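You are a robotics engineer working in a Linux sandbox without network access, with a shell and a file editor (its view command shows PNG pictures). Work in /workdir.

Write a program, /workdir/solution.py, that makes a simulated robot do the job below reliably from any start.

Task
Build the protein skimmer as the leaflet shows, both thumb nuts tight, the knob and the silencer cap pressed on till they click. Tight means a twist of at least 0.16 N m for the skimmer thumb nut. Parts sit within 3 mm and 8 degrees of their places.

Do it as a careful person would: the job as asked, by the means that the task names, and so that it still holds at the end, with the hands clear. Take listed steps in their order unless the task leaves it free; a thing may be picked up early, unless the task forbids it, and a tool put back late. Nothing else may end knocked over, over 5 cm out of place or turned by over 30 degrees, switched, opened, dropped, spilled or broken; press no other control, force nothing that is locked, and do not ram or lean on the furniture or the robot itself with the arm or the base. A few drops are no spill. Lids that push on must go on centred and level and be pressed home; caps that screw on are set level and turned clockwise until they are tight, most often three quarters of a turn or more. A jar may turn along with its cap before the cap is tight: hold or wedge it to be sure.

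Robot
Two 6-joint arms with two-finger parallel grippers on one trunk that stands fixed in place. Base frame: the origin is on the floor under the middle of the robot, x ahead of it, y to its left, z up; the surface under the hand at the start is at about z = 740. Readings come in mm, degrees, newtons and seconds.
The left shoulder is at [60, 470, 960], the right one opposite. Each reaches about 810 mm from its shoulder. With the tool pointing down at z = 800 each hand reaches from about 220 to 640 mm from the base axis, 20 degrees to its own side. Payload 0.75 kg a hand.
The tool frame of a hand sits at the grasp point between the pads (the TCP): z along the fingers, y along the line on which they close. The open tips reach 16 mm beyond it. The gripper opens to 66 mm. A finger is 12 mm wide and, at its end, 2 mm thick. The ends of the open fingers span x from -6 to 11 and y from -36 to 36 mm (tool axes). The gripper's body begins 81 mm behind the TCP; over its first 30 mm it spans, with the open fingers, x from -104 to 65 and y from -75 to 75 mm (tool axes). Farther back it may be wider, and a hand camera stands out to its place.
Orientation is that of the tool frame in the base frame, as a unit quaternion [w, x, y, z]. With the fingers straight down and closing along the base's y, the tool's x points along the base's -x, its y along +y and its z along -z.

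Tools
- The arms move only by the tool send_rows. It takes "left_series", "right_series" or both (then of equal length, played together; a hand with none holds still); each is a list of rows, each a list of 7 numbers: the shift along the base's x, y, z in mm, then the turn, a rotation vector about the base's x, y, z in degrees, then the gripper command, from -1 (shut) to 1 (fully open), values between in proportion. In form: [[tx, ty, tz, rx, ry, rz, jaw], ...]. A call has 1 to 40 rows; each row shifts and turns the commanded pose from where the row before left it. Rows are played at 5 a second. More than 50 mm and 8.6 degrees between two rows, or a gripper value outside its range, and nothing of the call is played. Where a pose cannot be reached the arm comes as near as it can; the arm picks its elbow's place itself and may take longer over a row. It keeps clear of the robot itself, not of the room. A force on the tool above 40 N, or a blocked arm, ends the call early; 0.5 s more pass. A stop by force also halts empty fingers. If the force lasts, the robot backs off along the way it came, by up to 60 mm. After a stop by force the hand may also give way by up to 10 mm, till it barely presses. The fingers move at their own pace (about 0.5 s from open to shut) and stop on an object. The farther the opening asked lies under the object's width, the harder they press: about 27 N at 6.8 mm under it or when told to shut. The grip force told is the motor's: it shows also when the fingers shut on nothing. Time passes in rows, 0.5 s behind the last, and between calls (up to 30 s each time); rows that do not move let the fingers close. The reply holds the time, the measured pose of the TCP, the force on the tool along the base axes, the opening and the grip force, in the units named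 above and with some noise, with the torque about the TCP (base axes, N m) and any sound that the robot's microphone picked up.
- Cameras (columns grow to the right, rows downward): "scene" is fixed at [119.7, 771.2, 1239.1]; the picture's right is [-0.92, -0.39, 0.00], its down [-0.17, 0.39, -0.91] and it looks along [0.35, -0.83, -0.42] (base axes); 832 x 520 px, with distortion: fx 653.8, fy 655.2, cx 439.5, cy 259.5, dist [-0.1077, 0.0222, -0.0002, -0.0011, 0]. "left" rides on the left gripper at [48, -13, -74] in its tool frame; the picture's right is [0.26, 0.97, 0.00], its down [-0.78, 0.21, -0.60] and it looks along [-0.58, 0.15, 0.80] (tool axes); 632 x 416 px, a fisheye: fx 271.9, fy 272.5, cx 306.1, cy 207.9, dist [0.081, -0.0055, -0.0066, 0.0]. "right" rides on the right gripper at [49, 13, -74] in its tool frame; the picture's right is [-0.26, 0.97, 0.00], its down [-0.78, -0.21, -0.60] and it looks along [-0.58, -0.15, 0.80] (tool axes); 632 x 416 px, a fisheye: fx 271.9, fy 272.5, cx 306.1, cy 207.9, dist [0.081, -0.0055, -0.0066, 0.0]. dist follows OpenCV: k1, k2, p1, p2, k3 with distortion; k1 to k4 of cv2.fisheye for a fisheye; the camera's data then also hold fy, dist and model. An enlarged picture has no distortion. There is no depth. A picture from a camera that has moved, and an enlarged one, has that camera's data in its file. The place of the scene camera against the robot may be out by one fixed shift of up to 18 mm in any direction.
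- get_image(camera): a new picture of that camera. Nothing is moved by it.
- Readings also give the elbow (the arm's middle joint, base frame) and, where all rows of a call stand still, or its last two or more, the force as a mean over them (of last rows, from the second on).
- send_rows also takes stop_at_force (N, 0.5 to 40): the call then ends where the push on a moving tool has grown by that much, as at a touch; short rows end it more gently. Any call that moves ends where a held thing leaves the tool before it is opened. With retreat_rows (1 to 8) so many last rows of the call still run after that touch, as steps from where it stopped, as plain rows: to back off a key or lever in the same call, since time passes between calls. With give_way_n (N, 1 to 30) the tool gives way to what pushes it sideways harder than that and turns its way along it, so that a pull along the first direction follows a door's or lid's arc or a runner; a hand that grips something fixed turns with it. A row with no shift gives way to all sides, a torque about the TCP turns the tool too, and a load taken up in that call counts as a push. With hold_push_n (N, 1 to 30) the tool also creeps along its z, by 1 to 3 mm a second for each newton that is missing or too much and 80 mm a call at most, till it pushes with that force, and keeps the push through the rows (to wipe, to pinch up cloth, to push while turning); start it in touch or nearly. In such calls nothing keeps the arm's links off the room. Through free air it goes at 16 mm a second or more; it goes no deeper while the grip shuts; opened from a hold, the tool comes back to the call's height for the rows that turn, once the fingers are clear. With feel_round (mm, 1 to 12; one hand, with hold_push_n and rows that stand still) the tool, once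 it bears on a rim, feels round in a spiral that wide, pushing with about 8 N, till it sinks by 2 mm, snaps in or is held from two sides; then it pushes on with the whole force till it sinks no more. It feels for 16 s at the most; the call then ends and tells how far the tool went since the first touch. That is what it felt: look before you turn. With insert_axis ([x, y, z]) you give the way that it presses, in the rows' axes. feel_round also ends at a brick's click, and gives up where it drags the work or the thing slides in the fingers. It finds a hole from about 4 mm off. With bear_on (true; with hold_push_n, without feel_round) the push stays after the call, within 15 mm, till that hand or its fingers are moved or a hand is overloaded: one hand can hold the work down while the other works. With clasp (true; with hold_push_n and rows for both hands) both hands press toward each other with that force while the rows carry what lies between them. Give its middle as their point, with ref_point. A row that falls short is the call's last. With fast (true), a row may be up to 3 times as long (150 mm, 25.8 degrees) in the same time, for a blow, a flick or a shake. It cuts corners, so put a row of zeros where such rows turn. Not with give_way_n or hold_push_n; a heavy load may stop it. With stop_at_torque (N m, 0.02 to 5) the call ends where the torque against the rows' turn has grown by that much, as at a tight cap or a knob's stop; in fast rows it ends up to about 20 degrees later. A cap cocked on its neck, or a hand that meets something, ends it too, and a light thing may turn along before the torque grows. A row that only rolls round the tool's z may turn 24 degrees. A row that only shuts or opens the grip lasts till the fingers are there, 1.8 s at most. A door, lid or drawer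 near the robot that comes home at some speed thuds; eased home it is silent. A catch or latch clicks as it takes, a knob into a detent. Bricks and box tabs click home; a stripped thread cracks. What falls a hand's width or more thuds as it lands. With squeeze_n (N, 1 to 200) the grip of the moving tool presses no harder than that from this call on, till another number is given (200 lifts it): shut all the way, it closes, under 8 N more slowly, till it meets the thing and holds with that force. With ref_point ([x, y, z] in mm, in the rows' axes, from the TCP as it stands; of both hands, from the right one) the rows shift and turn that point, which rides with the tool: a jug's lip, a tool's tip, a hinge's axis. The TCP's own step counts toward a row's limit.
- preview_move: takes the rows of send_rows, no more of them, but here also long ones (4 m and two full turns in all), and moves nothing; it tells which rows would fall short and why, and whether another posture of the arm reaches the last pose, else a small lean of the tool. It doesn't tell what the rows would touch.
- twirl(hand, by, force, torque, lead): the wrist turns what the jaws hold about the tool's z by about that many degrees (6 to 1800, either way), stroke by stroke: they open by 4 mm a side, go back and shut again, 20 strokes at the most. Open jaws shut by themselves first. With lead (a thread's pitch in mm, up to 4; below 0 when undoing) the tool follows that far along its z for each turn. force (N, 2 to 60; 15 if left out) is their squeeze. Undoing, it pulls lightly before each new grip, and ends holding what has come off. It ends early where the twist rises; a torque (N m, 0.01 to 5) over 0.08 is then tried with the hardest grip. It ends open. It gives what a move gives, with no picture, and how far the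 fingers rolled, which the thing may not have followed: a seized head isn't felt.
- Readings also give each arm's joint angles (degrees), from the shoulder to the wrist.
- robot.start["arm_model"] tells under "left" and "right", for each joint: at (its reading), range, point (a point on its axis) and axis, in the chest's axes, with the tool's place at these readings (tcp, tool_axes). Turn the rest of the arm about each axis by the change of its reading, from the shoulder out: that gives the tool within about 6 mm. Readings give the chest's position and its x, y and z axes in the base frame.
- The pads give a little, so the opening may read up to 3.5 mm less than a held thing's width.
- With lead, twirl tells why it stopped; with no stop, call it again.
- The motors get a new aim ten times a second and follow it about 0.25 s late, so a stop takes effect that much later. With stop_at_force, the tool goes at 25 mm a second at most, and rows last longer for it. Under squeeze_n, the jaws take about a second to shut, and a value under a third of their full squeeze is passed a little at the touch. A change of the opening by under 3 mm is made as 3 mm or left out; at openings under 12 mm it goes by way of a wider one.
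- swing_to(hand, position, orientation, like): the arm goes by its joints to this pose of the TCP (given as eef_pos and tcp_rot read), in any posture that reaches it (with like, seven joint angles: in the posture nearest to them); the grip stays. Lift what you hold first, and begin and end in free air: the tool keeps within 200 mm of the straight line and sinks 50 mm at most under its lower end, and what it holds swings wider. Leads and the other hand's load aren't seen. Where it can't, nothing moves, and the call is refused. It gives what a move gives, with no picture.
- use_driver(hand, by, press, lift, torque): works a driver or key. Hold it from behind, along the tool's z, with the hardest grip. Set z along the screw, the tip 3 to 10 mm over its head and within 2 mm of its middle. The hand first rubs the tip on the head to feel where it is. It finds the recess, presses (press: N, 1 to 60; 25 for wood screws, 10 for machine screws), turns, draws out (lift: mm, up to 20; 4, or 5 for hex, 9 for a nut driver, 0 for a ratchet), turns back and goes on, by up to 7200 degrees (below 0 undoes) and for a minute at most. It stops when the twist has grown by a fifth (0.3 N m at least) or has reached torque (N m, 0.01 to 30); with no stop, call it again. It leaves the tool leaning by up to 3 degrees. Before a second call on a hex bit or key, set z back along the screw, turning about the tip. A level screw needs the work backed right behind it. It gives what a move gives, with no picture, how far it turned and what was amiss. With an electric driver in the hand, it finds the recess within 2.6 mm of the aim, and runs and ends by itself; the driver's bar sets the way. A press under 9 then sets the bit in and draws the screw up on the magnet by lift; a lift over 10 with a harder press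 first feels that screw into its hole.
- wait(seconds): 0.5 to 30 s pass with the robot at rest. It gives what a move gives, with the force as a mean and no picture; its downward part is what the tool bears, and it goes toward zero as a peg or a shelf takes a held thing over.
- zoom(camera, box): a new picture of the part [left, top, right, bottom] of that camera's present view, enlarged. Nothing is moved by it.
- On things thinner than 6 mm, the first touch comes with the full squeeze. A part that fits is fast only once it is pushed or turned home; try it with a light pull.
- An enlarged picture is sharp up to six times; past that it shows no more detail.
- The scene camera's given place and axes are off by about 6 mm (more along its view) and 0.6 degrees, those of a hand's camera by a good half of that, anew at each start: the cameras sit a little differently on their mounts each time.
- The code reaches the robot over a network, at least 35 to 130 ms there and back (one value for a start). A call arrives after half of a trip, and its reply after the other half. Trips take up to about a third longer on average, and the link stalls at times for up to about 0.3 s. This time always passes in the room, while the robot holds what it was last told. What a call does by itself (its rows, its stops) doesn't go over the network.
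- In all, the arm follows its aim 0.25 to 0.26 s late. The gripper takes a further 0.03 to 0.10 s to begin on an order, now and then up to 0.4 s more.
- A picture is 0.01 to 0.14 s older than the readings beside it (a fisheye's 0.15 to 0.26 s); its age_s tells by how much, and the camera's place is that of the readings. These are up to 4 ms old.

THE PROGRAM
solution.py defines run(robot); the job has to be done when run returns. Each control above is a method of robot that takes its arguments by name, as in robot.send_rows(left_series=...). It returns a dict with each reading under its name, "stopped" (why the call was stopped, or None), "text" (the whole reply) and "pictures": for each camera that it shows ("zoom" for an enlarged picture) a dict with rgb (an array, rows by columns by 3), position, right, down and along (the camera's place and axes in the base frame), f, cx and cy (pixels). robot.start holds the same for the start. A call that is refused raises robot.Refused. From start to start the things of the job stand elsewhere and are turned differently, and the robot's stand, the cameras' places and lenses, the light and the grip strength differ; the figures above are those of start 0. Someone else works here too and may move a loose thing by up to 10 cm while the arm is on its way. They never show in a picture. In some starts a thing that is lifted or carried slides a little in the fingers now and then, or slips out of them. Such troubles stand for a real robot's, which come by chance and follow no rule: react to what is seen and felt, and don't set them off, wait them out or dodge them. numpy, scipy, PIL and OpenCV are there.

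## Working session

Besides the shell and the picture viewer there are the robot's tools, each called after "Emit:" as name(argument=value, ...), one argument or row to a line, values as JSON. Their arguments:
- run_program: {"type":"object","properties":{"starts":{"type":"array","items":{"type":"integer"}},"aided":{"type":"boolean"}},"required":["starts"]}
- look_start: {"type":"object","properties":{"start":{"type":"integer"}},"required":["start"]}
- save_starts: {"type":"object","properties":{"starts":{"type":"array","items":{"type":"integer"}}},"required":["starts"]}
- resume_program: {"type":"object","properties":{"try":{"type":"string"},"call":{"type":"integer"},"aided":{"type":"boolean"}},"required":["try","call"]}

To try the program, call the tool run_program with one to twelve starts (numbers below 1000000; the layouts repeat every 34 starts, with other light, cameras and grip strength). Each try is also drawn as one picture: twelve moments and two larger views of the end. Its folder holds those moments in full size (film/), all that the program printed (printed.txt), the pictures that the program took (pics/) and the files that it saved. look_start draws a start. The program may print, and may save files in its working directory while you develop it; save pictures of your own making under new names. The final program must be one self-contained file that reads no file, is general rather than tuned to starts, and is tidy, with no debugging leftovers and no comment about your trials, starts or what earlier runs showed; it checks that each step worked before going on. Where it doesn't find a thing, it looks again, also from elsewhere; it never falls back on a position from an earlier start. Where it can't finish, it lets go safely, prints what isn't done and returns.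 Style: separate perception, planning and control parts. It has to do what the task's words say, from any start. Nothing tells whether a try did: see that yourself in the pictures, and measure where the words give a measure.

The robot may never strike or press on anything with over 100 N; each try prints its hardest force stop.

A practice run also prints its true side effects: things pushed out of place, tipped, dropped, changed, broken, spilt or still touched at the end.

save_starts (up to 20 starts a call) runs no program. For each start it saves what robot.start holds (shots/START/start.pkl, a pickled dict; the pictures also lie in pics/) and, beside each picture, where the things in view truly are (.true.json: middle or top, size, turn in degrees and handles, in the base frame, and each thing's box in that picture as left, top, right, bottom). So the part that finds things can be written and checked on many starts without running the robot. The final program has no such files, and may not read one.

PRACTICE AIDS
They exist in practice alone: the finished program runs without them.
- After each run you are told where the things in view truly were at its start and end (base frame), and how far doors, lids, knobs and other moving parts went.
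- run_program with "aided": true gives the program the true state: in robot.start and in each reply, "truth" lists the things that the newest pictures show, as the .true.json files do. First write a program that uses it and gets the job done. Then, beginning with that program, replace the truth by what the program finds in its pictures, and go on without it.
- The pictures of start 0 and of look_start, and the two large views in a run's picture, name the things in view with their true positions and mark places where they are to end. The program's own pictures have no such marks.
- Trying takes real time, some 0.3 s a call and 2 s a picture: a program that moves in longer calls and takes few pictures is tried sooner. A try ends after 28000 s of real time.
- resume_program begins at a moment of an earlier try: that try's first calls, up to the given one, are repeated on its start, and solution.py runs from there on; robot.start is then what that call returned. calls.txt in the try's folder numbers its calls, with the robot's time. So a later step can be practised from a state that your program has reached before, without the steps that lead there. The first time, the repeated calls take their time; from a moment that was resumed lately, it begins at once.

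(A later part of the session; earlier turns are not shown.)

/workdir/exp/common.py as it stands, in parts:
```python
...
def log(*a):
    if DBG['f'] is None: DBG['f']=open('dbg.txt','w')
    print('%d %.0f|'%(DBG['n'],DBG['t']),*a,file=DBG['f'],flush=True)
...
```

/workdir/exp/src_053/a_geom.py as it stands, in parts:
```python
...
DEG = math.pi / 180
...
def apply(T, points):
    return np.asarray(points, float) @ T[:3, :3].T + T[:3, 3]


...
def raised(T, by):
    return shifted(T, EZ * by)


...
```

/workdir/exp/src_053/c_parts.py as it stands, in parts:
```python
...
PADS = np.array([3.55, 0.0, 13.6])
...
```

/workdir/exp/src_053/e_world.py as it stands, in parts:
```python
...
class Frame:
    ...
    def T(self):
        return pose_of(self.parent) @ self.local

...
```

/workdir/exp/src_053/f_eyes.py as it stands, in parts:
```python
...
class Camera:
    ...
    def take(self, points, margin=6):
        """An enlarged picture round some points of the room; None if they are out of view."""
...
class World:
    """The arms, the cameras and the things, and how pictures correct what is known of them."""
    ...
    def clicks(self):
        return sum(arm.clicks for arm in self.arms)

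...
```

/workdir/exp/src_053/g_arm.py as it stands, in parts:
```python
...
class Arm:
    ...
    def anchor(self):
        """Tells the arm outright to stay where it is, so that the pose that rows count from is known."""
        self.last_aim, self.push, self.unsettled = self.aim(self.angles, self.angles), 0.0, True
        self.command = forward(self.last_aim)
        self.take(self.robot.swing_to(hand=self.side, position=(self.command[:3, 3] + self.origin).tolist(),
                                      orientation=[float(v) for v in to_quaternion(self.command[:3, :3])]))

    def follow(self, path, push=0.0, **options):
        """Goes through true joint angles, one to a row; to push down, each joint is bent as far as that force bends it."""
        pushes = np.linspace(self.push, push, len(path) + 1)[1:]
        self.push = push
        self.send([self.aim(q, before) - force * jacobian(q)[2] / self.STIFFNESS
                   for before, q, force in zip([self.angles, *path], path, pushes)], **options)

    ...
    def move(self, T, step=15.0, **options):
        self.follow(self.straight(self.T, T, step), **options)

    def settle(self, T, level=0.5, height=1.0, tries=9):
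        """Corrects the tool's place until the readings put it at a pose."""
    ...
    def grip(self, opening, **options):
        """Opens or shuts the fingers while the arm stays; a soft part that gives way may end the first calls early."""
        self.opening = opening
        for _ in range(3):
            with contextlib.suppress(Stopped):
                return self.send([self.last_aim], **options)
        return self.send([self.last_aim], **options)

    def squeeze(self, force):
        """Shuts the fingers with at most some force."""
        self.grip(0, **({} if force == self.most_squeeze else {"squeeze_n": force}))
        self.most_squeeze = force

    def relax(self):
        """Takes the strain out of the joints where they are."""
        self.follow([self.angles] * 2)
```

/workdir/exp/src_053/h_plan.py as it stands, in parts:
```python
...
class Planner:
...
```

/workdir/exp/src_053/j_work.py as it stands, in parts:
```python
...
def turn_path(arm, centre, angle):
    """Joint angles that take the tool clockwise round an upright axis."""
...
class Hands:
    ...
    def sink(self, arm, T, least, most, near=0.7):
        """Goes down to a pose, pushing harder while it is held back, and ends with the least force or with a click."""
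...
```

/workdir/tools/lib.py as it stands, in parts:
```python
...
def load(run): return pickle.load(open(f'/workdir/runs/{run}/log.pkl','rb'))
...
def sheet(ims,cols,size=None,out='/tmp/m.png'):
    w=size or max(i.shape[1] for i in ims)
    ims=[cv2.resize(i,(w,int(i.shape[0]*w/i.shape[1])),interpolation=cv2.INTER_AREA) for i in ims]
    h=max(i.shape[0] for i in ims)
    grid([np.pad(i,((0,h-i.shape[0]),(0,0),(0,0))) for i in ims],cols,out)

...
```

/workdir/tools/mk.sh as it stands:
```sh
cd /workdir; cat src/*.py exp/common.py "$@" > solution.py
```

View /tmp/m.png

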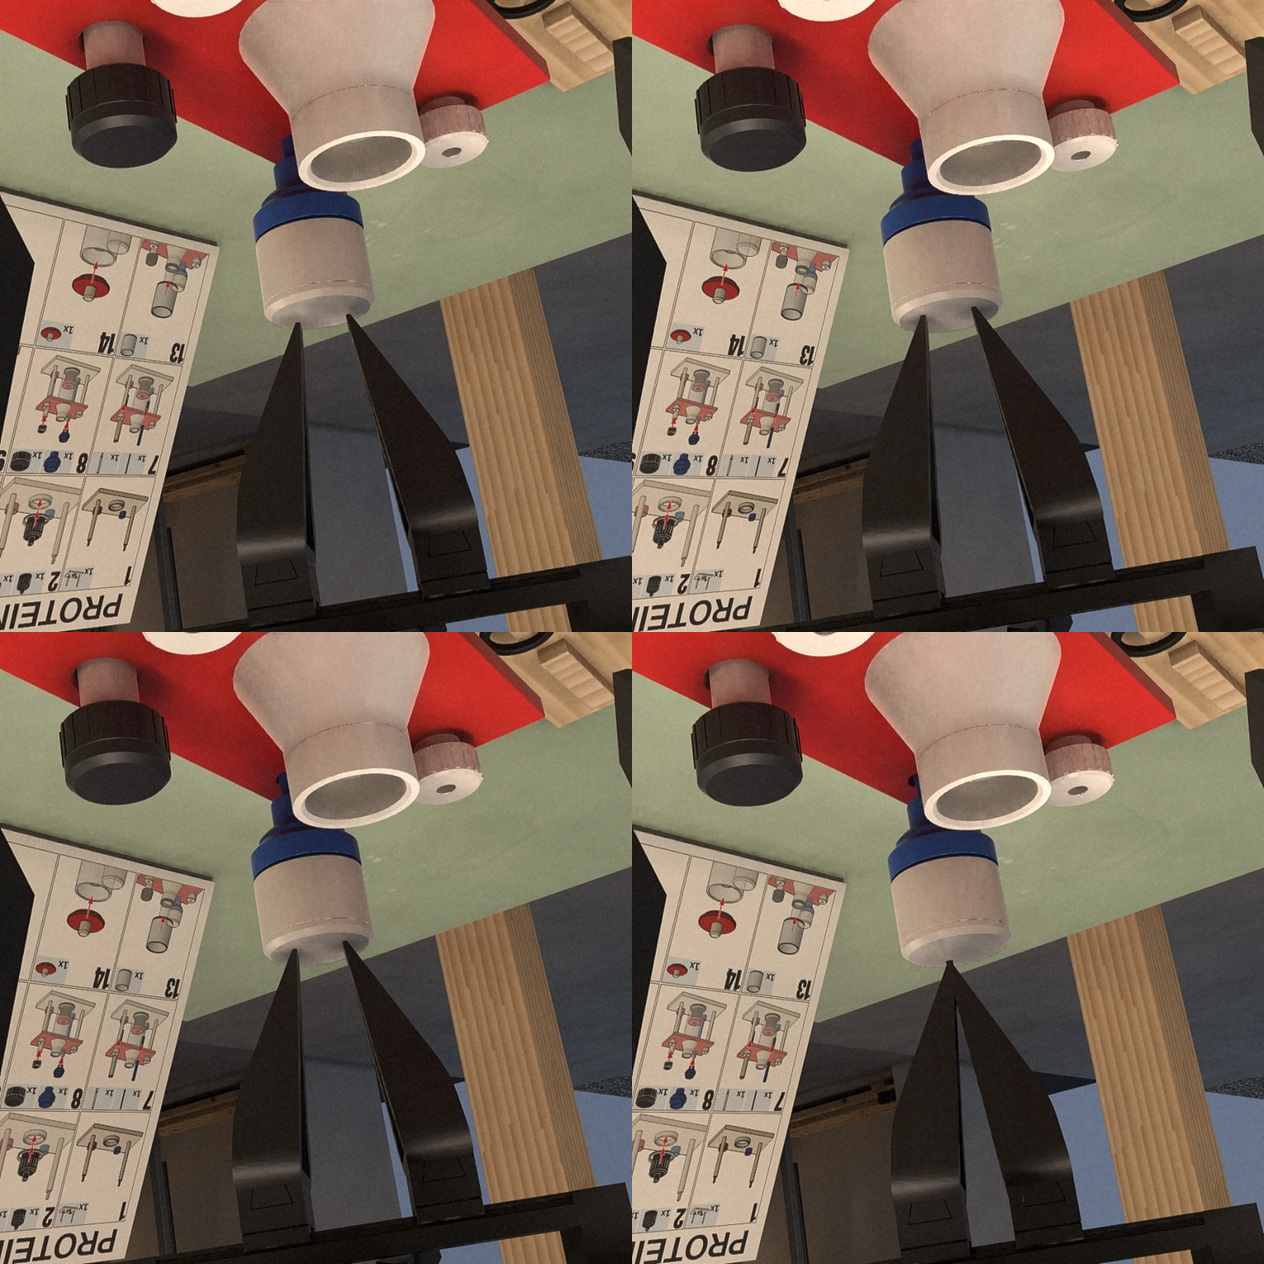

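```bash
cd /workdir && cat > exp/probe0.py <<'E'
def setup(r):
    now=r.start
    s0=pickle.load(open('/workdir/runs/051_start156/log.pkl','rb'))[0]['rep']
    r.start=dict(s0,**{k:v for k,v in now.items() if k!='pictures'})
    w=World(r); a=w.arms[0]; H=Hands(w,Planner(w))
    def pic(tag):
        rep=r.wait(seconds=0.5); z=r.zoom(camera='right',box=[255,140,355,240]); cv2.imwrite('p_%03d_%s.png'%(r.n,tag),z['pictures']['zoom']['rgb'][...,::-1])
        log('TRUTH',tag,[(t['centre'],t['yaw'],t['tilt']) for t in z.get('truth',[]) if any(k in t['name'] for k in ('silencer','air pipe','base'))])
    a.opening=a.width; a.anchor(); T0=a.T.copy(); pic('start')
    def tip(tag):
        a.move(raised(T0,3),3); a.grip(15); a.settle(T0,.4,1)
        try: H.sink(a,raised(T0,-4),30,30)
        except Stopped as e: log('stopped',e); a.relax()
        a.move(T0,3); pic(tag); return w.clicks()
    def hold():
        a.grip(49); G=raised(T0,-14.7); a.move(G,4); a.settle(G,.5,.8); a.squeeze(200); log('width',a.width,a.force); return a.T.copy()
    return w,a,H,pic,T0,tip,hold
E
cat > exp/probe.py <<'E'
def main(r):
    w,a,H,pic,T0,tip,hold=setup(r)
    G=hold(); pic('held'); a.grip(49)
    if tip('tip1'): return
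    G=hold(); c=apply(G,PADS); a.follow(turn_path(a,c,25*DEG),push=5); log('twist',a.torque,a.force); pic('twisted'); a.relax(); a.grip(49)
    a.move(raised(a.T,18),4)
    if tip('tip2'): return
    G=hold(); a.move(raised(G,5),1.5); log('lift',a.T[:3,3]-G[:3,3],a.force); pic('lifted'); a.move(G,1.5); H.sink(a,raised(G,-1.4),5,15); pic('down'); a.grip(49)
    if w.clicks() or tip('tip3'): return
E
sh tools/mk.sh exp/probe0.py exp/probe.py
```

```text
(no output)
```

Emit:
resume_program(
  try="052_start177",
  call=994,
  aided=true,
)

```text
start 177: the program ran to its end; ended at 1475 s after 88 calls; force stops 0; side effects: none; picture: runs/055_start177/film.png
truly, at the start (base frame, mm): skimmer base middle [451.0, 8.0, 812.0], turned -97.0 degrees; large seal middle [325.0, 286.0, 759.0], turned -88.0 degrees; skimmer pump middle [410.0, 181.0, 768.0], turned 5.0 degrees; bubble plate middle [331.0, 86.0, 746.0], turned 104.0 degrees; body tube middle [443.0, 426.0, 795.0], turned 170.0 degrees; cone plate middle [549.0, 246.0, 765.0], turned 117.0 degrees; outlet pipe middle [594.0, -172.0, 823.0], turned -97.0 degrees; air pipe middle [588.0, -222.0, 820.0], turned -97.0 degrees; air silencer middle [656.0, -123.0, 758.0], turned -104.0 degrees; silencer foam middle [314.0, -184.0, 756.0], turned -159.0 degrees; neck tube middle [572.0, -53.0, 772.0], turned 89.0 degrees; small seal middle [327.0, 207.0, 759.0], turned -88.0 degrees; collection cup middle [526.0, -409.0, 770.0], turned 95.0 degrees; cup lid middle [585.0, 44.0, 753.0], turned -107.0 degrees; skimmer thumb nut middle [347.0, -23.0, 748.0], turned -11.0 degrees; skimmer thumb nut middle [453.0, -287.0, 748.0], turned -24.0 degrees
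truly, at the end (base frame, mm): skimmer base middle [334.0, 2.0, 812.0], turned -91.0 degrees; large seal middle [324.0, 2.0, 754.0], turned -47.0 degrees; skimmer pump middle [323.0, 2.0, 780.0], turned -26.0 degrees; bubble plate middle [323.0, 2.0, 798.0], turned 98.0 degrees; body tube middle [324.0, 2.0, 812.0], turned 144.0 degrees; cone plate middle [337.0, 1.0, 892.0], turned -91.0 degrees; outlet pipe middle [370.0, -44.0, 827.0], turned -62.0 degrees; air pipe middle [370.0, 48.0, 824.0], turned -65.0 degrees; air silencer middle [370.0, 49.0, 903.0], turned -101.0 degrees; neck tube middle [572.0, -53.0, 772.0], turned 89.0 degrees; small seal middle [327.0, 207.0, 759.0], turned -88.0 degrees; collection cup middle [526.0, -409.0, 770.0], turned 95.0 degrees; cup lid middle [585.0, 44.0, 753.0], turned -107.0 degrees; skimmer thumb nut middle [325.0, 68.0, 884.0], turned 61.0 degrees; skimmer thumb nut middle [323.0, -64.0, 884.0], turned -67.0 degrees; level knob middle [370.0, -44.0, 899.0], turned -124.0 degrees
```

```bash
cd /workdir; cut -c1-230 runs/055_start177/dbg.txt | head -90; python3 - <<'E'
import sys; sys.path.insert(0,'tools')
from lib import *
ims=[]
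for f in sorted(glob.glob('runs/055_start177/p_*.png')):
    im=cv2.imread(f); cv2.putText(im,f.split('/')[-1][2:-4],(5,40),0,1.2,(0,255,0),3); ims.append(im)
sheet(ims,4,420)
E
```

```text
3 1384| TRUTH start [([334.0, 2.0, 812.0], -91.0, 0), ([372.0, 46.0, 824.0], -64.0, 1), ([372.0, 45.0, 903.0], -76.0, 1)]
6 1387| width 35.9 [-3.6  4.4  2.8]
8 1388| TRUTH held [([334.0, 2.0, 812.0], -91.0, 0), ([371.0, 46.0, 824.0], -64.0, 1), ([372.0, 45.0, 903.0], -76.0, 1)]
13 1394|   anchored [-0.    0.09  2.62 -0.28 -0.18  0.  ]
17 1397|   sink 0.0 [ 0.04 -0.52  0.45] [ 3.9 -4.1  6.2]
18 1398|   sink 0.0 [-0.1   0.29  2.07] [  9.7 -15.1   3.1]
19 1400|   sink 5.0 [-0.7   0.63  0.08] [-4.2  4.4  7.6]
20 1401|   sink 5.0 [-0.18  0.    0.18] [-7.9 10.5  4.9]
21 1402|   sink 10.0 [ 0.01 -0.49  0.06] [-3.2  3.9 11.2]
22 1403|   sink 15.0 [-0.79  0.62  0.18] [ 0.2 -1.7  9.7]
23 1405|   sink 20.0 [ 0.39 -0.81 -0.14] [-5.8  8.6 17.1]
24 1406|   sink 25.0 [-1.4   1.32 -0.23] [ 4.4 -7.  21.3]
25 1409|   sink 30.0 [-1.57 -0.23 -0.33] [-7.5 10.7 25.8]
29 1412| TRUTH tip1 [([334.0, 2.0, 812.0], -91.0, 0), ([371.0, 46.0, 824.0], -64.0, 1), ([371.0, 45.0, 903.0], -76.0, 1)]
36 1418| width 35.9 [ 3.7 -4.5  1. ]
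37 1420| twist [0.1  0.01 0.12] [  9.1 -12.5   4.7]
39 1421| TRUTH twisted [([334.0, 2.0, 812.0], -91.0, 0), ([371.0, 47.0, 824.0], -64.0, 1), ([370.0, 46.0, 903.0], -101.0, 1)]
46 1428|   anchored [-0.59  0.56 -2.65  0.01  0.13  0.01]
48 1430|   sink 0.0 [-0.03  0.22  1.15] [ 10.3 -13.4   2.8]
49 1431|   sink 0.0 [-0.   -0.11  0.47] [  9.4 -13.5   3.4]
50 1432|   sink 5.0 [-0.2   0.34  0.14] [0.2 0.5 8.4]
51 1434|   sink 10.0 [ 0.11 -0.28  0.09] [-5.5  6.8 10.4]
52 1435|   sink 15.0 [-0.29  1.49  0.27] [ 4.4 -2.6 12.1]
53 1436|   sink 20.0 [-0.2  -0.06 -0.04] [-4.6  8.2 18.8]
54 1438|   sink 25.0 [ 0.35 -1.   -0.25] [ 1.1 -0.9 28.3]
55 1439|   sink 30.0 [-0.68  1.18 -0.07] [ 5.9 -7.  27. ]
59 1442| TRUTH tip2 [([334.0, 2.0, 812.0], -91.0, 0), ([370.0, 47.0, 824.0], -64.0, 0), ([370.0, 47.0, 903.0], -101.0, 0)]
62 1445| width 36.3 [-1.6  3.  -0.3]
63 1446| lift [-0.07  0.1   4.72] [ 1.1 -0.9 -6.7]
65 1447| TRUTH lifted [([334.0, 2.0, 812.0], -91.0, 0), ([370.0, 48.0, 824.0], -64.0, 0), ([371.0, 48.0, 908.0], -101.0, 4)]
67 1450|   sink 0.0 [-0.06  0.25  1.3 ] [-5.   6.2  2.2]
68 1451|   sink 5.0 [ 0.92 -1.24  1.14] [ 1.4 -3.4  8.8]
69 1453|   sink 10.0 [-0.78  1.31  0.55] [ 7.2 -9.8  9.4]
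72 1455| TRUTH down [([334.0, 2.0, 812.0], -91.0, 0), ([370.0, 48.0, 824.0], -64.0, 0), ([370.0, 48.0, 903.0], -101.0, 3)]
77 1460|   sink 0.0 [-0.56 -0.04  0.58] [ 4.5 -7.8 -0.5]
78 1462|   sink 0.0 [ 0.32 -1.4   0.47] [-1.1  1.7  2.3]
79 1464|   sink 5.0 [-0.36 -0.51  0.39] [-2.1  3.2  5.8]
80 1465|   sink 10.0 [ 0.06 -1.45  0.18] [-0.1 -1.7 12.2]
81 1467|   sink 15.0 [-1.08  0.62  0.7 ] [-0.8 -0.6 10. ]
82 1468|   sink 20.0 [-0.34 -1.08 -0.1 ] [-4.6  4.7 19.2]
83 1470|   sink 25.0 [-0.37 -1.25 -0.2 ] [-4.8  6.4 22.9]
84 1472|   sink 30.0 [-0.45 -0.9  -0.33] [ 2.8 -5.5 29.8]
88 1475| TRUTH tip3 [([334.0, 2.0, 812.0], -91.0, 0), ([370.0, 48.0, 824.0], -65.0, 0), ([370.0, 49.0, 903.0], -101.0, 0)]
```

View /tmp/m.png

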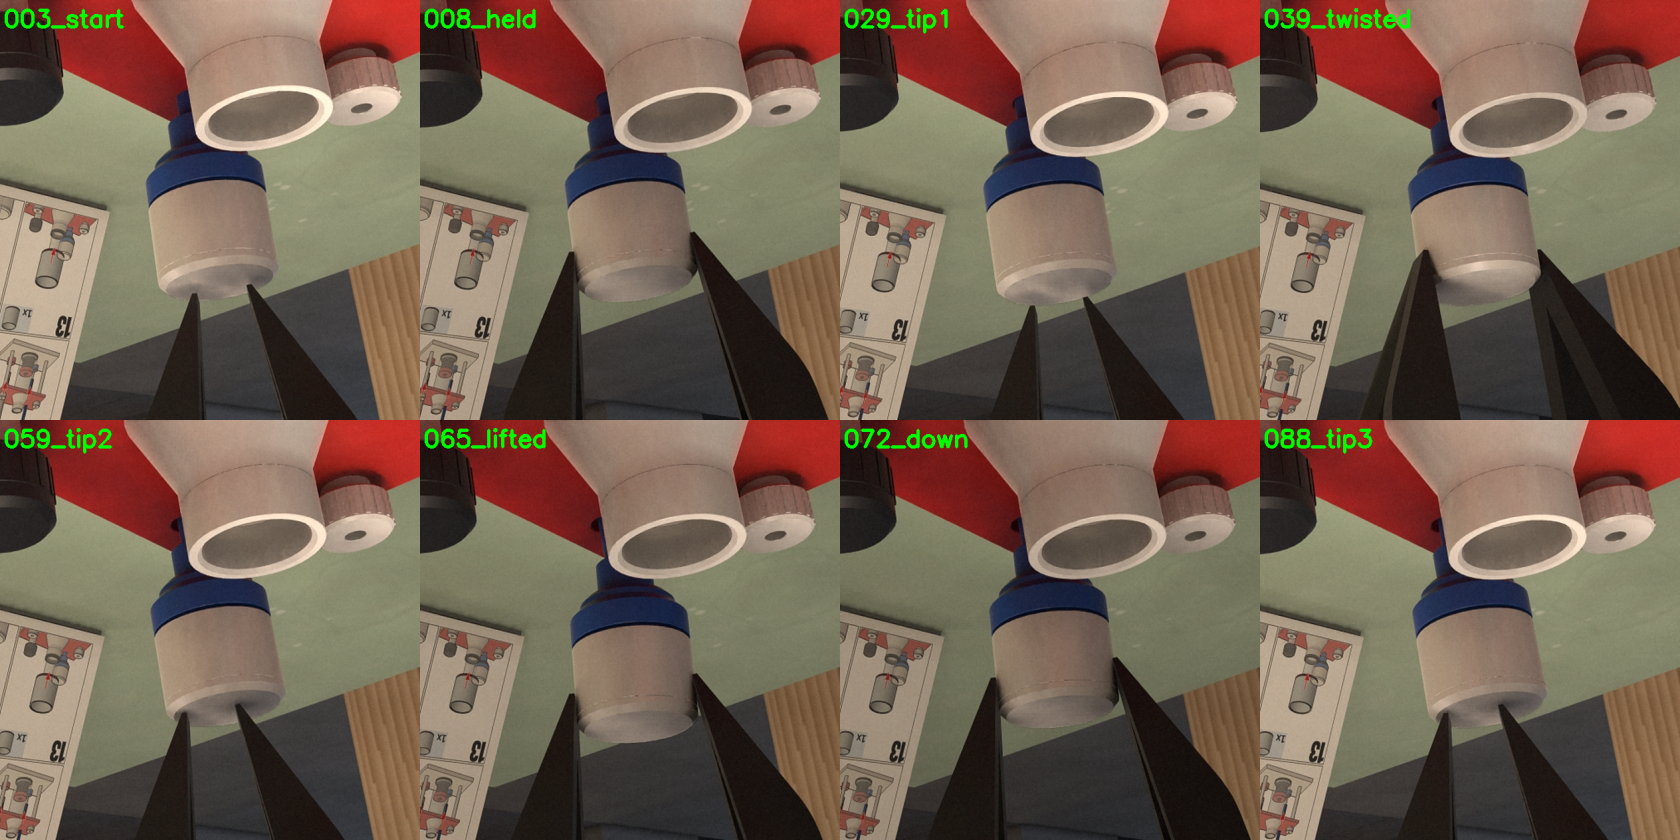

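```bash
cd /workdir; cat > exp/probe.py <<'E'
def main(r):
    now=r.start; rep=r.wait(seconds=0.5); log(rep['text'])
    s0=pickle.load(open('/workdir/runs/051_start156/log.pkl','rb'))[0]['rep']
    r.start=dict(s0,**{k:v for k,v in rep.items() if k!='pictures'})
    w=World(r); a=w.arms[1]; H=Hands(w,Planner(w))
    def pic(tag):
        rep=r.wait(seconds=0.5); z=r.zoom(camera='left',box=[245,130,365,250]); cv2.imwrite('p_%03d_%s.png'%(r.n,tag),z['pictures']['zoom']['rgb'][...,::-1])
        log('TRUTH',tag,[(t['centre'],t['yaw'],t['tilt']) for t in z.get('truth',[]) if any(k in t['name'] for k in ('silencer','air pipe','base'))])
    pic('start'); G=a.T.copy(); log('G',G[:3,3],G[:3,2],a.width)
    a.take(r.send_rows(right_series=[[0,0,0,0,0,0,0.485]])); a.opening=49; pic('released'); a.anchor(); G=a.T.copy()
    a.settle(raised(G,-1),.5,.8); a.squeeze(200); G1=a.T.copy(); a.move(raised(G1,4),1.3); log('lift',a.T[:3,3]-G1[:3,3],a.force); pic('lifted')
    a.move(raised(G1,1.5),1); log('down',a.T[:3,3]-G1[:3,3]); a.grip(49); pic('again')
    a.move(raised(G,18),5); a.grip(15); a.settle(raised(G,14),.4,1); pic('over')
    try: H.sink(a,raised(G,9.3),30,35)
    except Stopped as e: log('stopped',e); a.relax()
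    a.move(raised(G,20),3); pic('pushed')
E
sh tools/mk.sh exp/probe.py; for r in runs/05[01]_*; do echo $r $(awk '/CHECKPOINT 10/{f=1} /CHECKPOINT 11/{f=0} f' $r/dbg.txt | grep -E "FITTED|PUSHED|snap|sink" | awk '/sink/{last=$4; next} /snap/{printf "SNAP(prev %s) ",last; next} {sub(/.*knob /,""); printf "%s | ", $0}' | cut -c1-230); done
```

```text
runs/050_start148 SNAP(prev 10.0) [-0.57 1.58 0.72] tilt 0.5 True |
runs/050_start149 [-0.32 0.68 2.16] tilt 0.6 False | SNAP(prev 20.0) [ 0.22 -0.13 0.98] tilt 0.3 True to 0.9 |
runs/050_start150 [-1.07 0.48 1.65] tilt 0.9 False | SNAP(prev 10.0) [-0.26 0.86 0.56] tilt 1.0 True to 1.0 |
runs/050_start151 SNAP(prev 10.0) [0.36 0.63 0.18] tilt 0.6 True |
runs/050_start152 [-0.26 0.38 1.95] tilt 0.3 False | SNAP(prev 15.0) [0.85 0.61 0.59] tilt 0.1 True to 0.6 |
runs/050_start153 [-0.33 -0.89 1.85] tilt 0.4 False | SNAP(prev 15.0) [0.47 0.62 0.38] tilt 0.8 True to 0.4 |
runs/050_start154 SNAP(prev 10.0) [-1.21 1.1 0.99] tilt 0.2 True |
runs/050_start155 [-0.31 0.97 2. ] tilt 0.1 False | SNAP(prev 20.0) [-0.3 0.94 0.86] tilt 0.1 True to 0.5 |
runs/051_start156 [-0.47 0.04 1.73] tilt 0.1 False | SNAP(prev 20.0) [0.1 0.31 0.74] tilt 0.1 True to 0.5 |
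runs/051_start157 [-0.13 0.42 1.92] tilt 0.3 False | SNAP(prev 15.0) [0.19 0.17 0.56] tilt 0.2 True to 0.3 |
runs/051_start158 [ 0.13 -0.37 1.9 ] tilt 0.1 False | SNAP(prev 10.0) [-0.09 -0.36 0.59] tilt 0.3 True to 0.3 |
runs/051_start159 SNAP(prev 10.0) [0.1 0.57 0.61] tilt 0.3 True |
runs/051_start166 [-0.1 0.38 1.89] tilt 0.4 False | SNAP(prev 15.0) [0.51 0.52 0.89] tilt 0.3 True to 0.5 |
runs/051_start167 SNAP(prev 10.0) [-0.5 0.48 0.63] tilt 0.0 True |
runs/051_start170 [-0.07 0.25 2.03] tilt 0.2 False | SNAP(prev 20.0) [0.07 0.42 0.78] tilt 0.3 True to 0.9 |
runs/051_start176 SNAP(prev 10.0) [-0.5 0.55 1.07] tilt 0.5 True |
```

Emit:
resume_program(
  try="052_start177",
  call=974,
  aided=true,
)

```text
start 177: the program ran to its end; ended at 1383 s after 30 calls; force stops 0; side effects: none; picture: runs/056_start177/film.png
truly, at the start (base frame, mm): skimmer base middle [451.0, 8.0, 812.0], turned -97.0 degrees; large seal middle [325.0, 286.0, 759.0], turned -88.0 degrees; skimmer pump middle [410.0, 181.0, 768.0], turned 5.0 degrees; bubble plate middle [331.0, 86.0, 746.0], turned 104.0 degrees; body tube middle [443.0, 426.0, 795.0], turned 170.0 degrees; cone plate middle [549.0, 246.0, 765.0], turned 117.0 degrees; outlet pipe middle [594.0, -172.0, 823.0], turned -97.0 degrees; air pipe middle [588.0, -222.0, 820.0], turned -97.0 degrees; air silencer middle [656.0, -123.0, 758.0], turned -104.0 degrees; silencer foam middle [314.0, -184.0, 756.0], turned -159.0 degrees; neck tube middle [572.0, -53.0, 772.0], turned 89.0 degrees; small seal middle [327.0, 207.0, 759.0], turned -88.0 degrees; collection cup middle [526.0, -409.0, 770.0], turned 95.0 degrees; cup lid middle [585.0, 44.0, 753.0], turned -107.0 degrees; skimmer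 thumb nut middle [347.0, -23.0, 748.0], turned -11.0 degrees; skimmer thumb nut middle [453.0, -287.0, 748.0], turned -24.0 degrees
truly, at the end (base frame, mm): skimmer base middle [334.0, 2.0, 812.0], turned -91.0 degrees; large seal middle [324.0, 2.0, 754.0], turned -47.0 degrees; skimmer pump middle [323.0, 2.0, 780.0], turned -26.0 degrees; bubble plate middle [323.0, 2.0, 798.0], turned 98.0 degrees; body tube middle [325.0, 2.0, 812.0], turned 144.0 degrees; cone plate middle [338.0, 1.0, 892.0], turned -91.0 degrees; outlet pipe middle [370.0, -45.0, 827.0], turned -62.0 degrees; air pipe middle [372.0, 48.0, 824.0], turned -64.0 degrees; air silencer middle [373.0, 47.0, 903.0], turned -76.0 degrees; silencer foam middle [373.0, 47.0, 917.0], turned 156.0 degrees; neck tube middle [572.0, -53.0, 772.0], turned 89.0 degrees; small seal middle [327.0, 207.0, 759.0], turned -88.0 degrees; collection cup middle [526.0, -409.0, 770.0], turned 95.0 degrees; cup lid middle [585.0, 44.0, 753.0], turned -107.0 degrees; skimmer thumb nut middle [325.0, 68.0, 884.0], turned 61.0 degrees; skimmer thumb nut middle [323.0, -64.0, 884.0], turned -67.0 degrees
```

```bash
cd /workdir; ls runs | tail -8; grep -v -E "^(guess|fit)" runs/056_start177/dbg.txt | cut -c1-220 | tail -80; ls runs/056_start177
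```

```text
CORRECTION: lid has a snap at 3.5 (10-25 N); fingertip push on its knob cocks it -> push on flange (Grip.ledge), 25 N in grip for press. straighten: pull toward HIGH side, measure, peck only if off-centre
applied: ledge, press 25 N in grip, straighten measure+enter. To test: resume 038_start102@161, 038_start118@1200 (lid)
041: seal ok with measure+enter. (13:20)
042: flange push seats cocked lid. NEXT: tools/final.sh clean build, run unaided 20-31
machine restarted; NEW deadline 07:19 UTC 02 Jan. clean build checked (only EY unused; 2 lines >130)
043 = clean build, unaided 20-31 (src copy exp/src_043)
Run 043 (clean, unaided, 20-31): 8/12. 24: skimmer tipped after air pipe ('left arm finds no free way'); 25: no hand could get at first nut (471,239); 27: 'base is not seen' then 'hand met something'; 29: program did not end by itself at call 88 (110 s). Only layouts 32, 33 are still new
043 s24: base overhung the table's near edge, air pipe push tipped it (table estimate? drift?). s29 ended during survey, maybe OOM (12 at once)
052_start32
052_start33
053_start105
053_start173
053_start71
054_start177
055_start177
056_start177
1 1357| time: 1357.4
left_eef_pos: [236.2, 231.1, 1035.0]
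left_tcp_rot: [0.287, 0.493, 0.805, -0.163]
left_force: [0.1, 1.8, -2.1]
left_mean force: [0.34, 1.59, -1.25]
left_ft_torque: [0.04, 0.01, -0.09]
left_grip_width: 65.9
left_gripper_force: 0.1
left_joint angles: [48.3, -34.6, 0.0, 134.1, 11.6, 43.4, -20.5]
left_elbow: [-21.0, 561.1, 1241.0]
right_eef_pos: [368.4, 47.3, 944.9]
right_tcp_rot: [0.112, -0.498, 0.856, 0.078]
right_force: [-4.3, -6.6, -0.3]
right_mean force: [-4.58, -6.58, -0.57]
right_ft_torque: [0.05, -0.04, -0.06]
right_grip_width: 35.9
right_gripper_force: 25.2
right_joint angles: [58.6, 43.1, 0.0, 47.1, 1.8, 74.3, -2.1]
right_elbow: [188.9, -258.0, 1137.8]
chest position: [0.1, 0.0, 960.1]
chest axes: [[1.0, 0.0, 0.0], [0.0, 1.0, 0.0], [0.0, 0.0, 1.0]]
3 1359| TRUTH start [([334.0, 2.0, 812.0], -91.0, 0), ([371.0, 46.0, 825.0], -64.0, 1), ([371.0, 45.0, 903.0], -76.0, 2), ([372.0, 44.0, 917.0], 155.0, 2)]
3 1359| G [372.39  47.24 944.92] [ 0.11  0.25 -0.96] 35.9
6 1360| TRUTH released [([334.0, 2.0, 812.0], -91.0, 0), ([371.0, 46.0, 825.0], -64.0, 1), ([371.0, 45.0, 903.0], -76.0, 1), ([372.0, 44.0, 917.0], 156.0, 1)]
10 1365| lift [0.11 0.07 2.58] [-0.3 -1.5 -2.7]
12 1366| TRUTH lifted [([334.0, 2.0, 812.0], -91.0, 0), ([371.0, 47.0, 825.0], -64.0, 1), ([371.0, 45.0, 903.0], -76.0, 1), ([372.0, 45.0, 917.0], 156.0, 1)]
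13 1367| down [-0.18 -0.18  0.9 ]
16 1369| TRUTH again [([334.0, 2.0, 812.0], -91.0, 0), ([371.0, 47.0, 825.0], -64.0, 1), ([371.0, 45.0, 903.0], -76.0, 1), ([372.0, 45.0, 917.0], 156.0, 1)]
22 1374| TRUTH over [([334.0, 2.0, 812.0], -91.0, 0), ([371.0, 47.0, 825.0], -64.0, 1), ([371.0, 45.0, 903.0], -76.0, 1), ([372.0, 45.0, 917.0], 156.0, 1)]
23 1375|   sink 0.0 [ 0.49 -0.09  3.3 ] [ 2.   4.1 -0.7]
24 1376|   sink 5.0 [-1.25 -1.64  1.98] [10.3 14.2  5.9]
25 1378|   sink 5.0 [-0.39 -1.18  1.3 ] [ -9.2 -13.7   4.2]
26 1379|    TEXT send_rows heard: snap
26 1379|   sink 10.0 [ 0.32 -1.26  0.29] [-0.2  0.  11.9]
30 1383| TRUTH pushed [([334.0, 2.0, 812.0], -91.0, 0), ([372.0, 48.0, 824.0], -64.0, 1), ([373.0, 47.0, 903.0], -76.0, 1), ([373.0, 47.0, 917.0], 156.0, 1)]
calls.txt
dbg.txt
film
film.png
fits
fits.pkl
log.pkl
p_003_start.png
p_006_released.png
p_012_lifted.png
p_016_again.png
p_022_over.png
p_030_pushed.png
pics
printed.txt
solution.py
```

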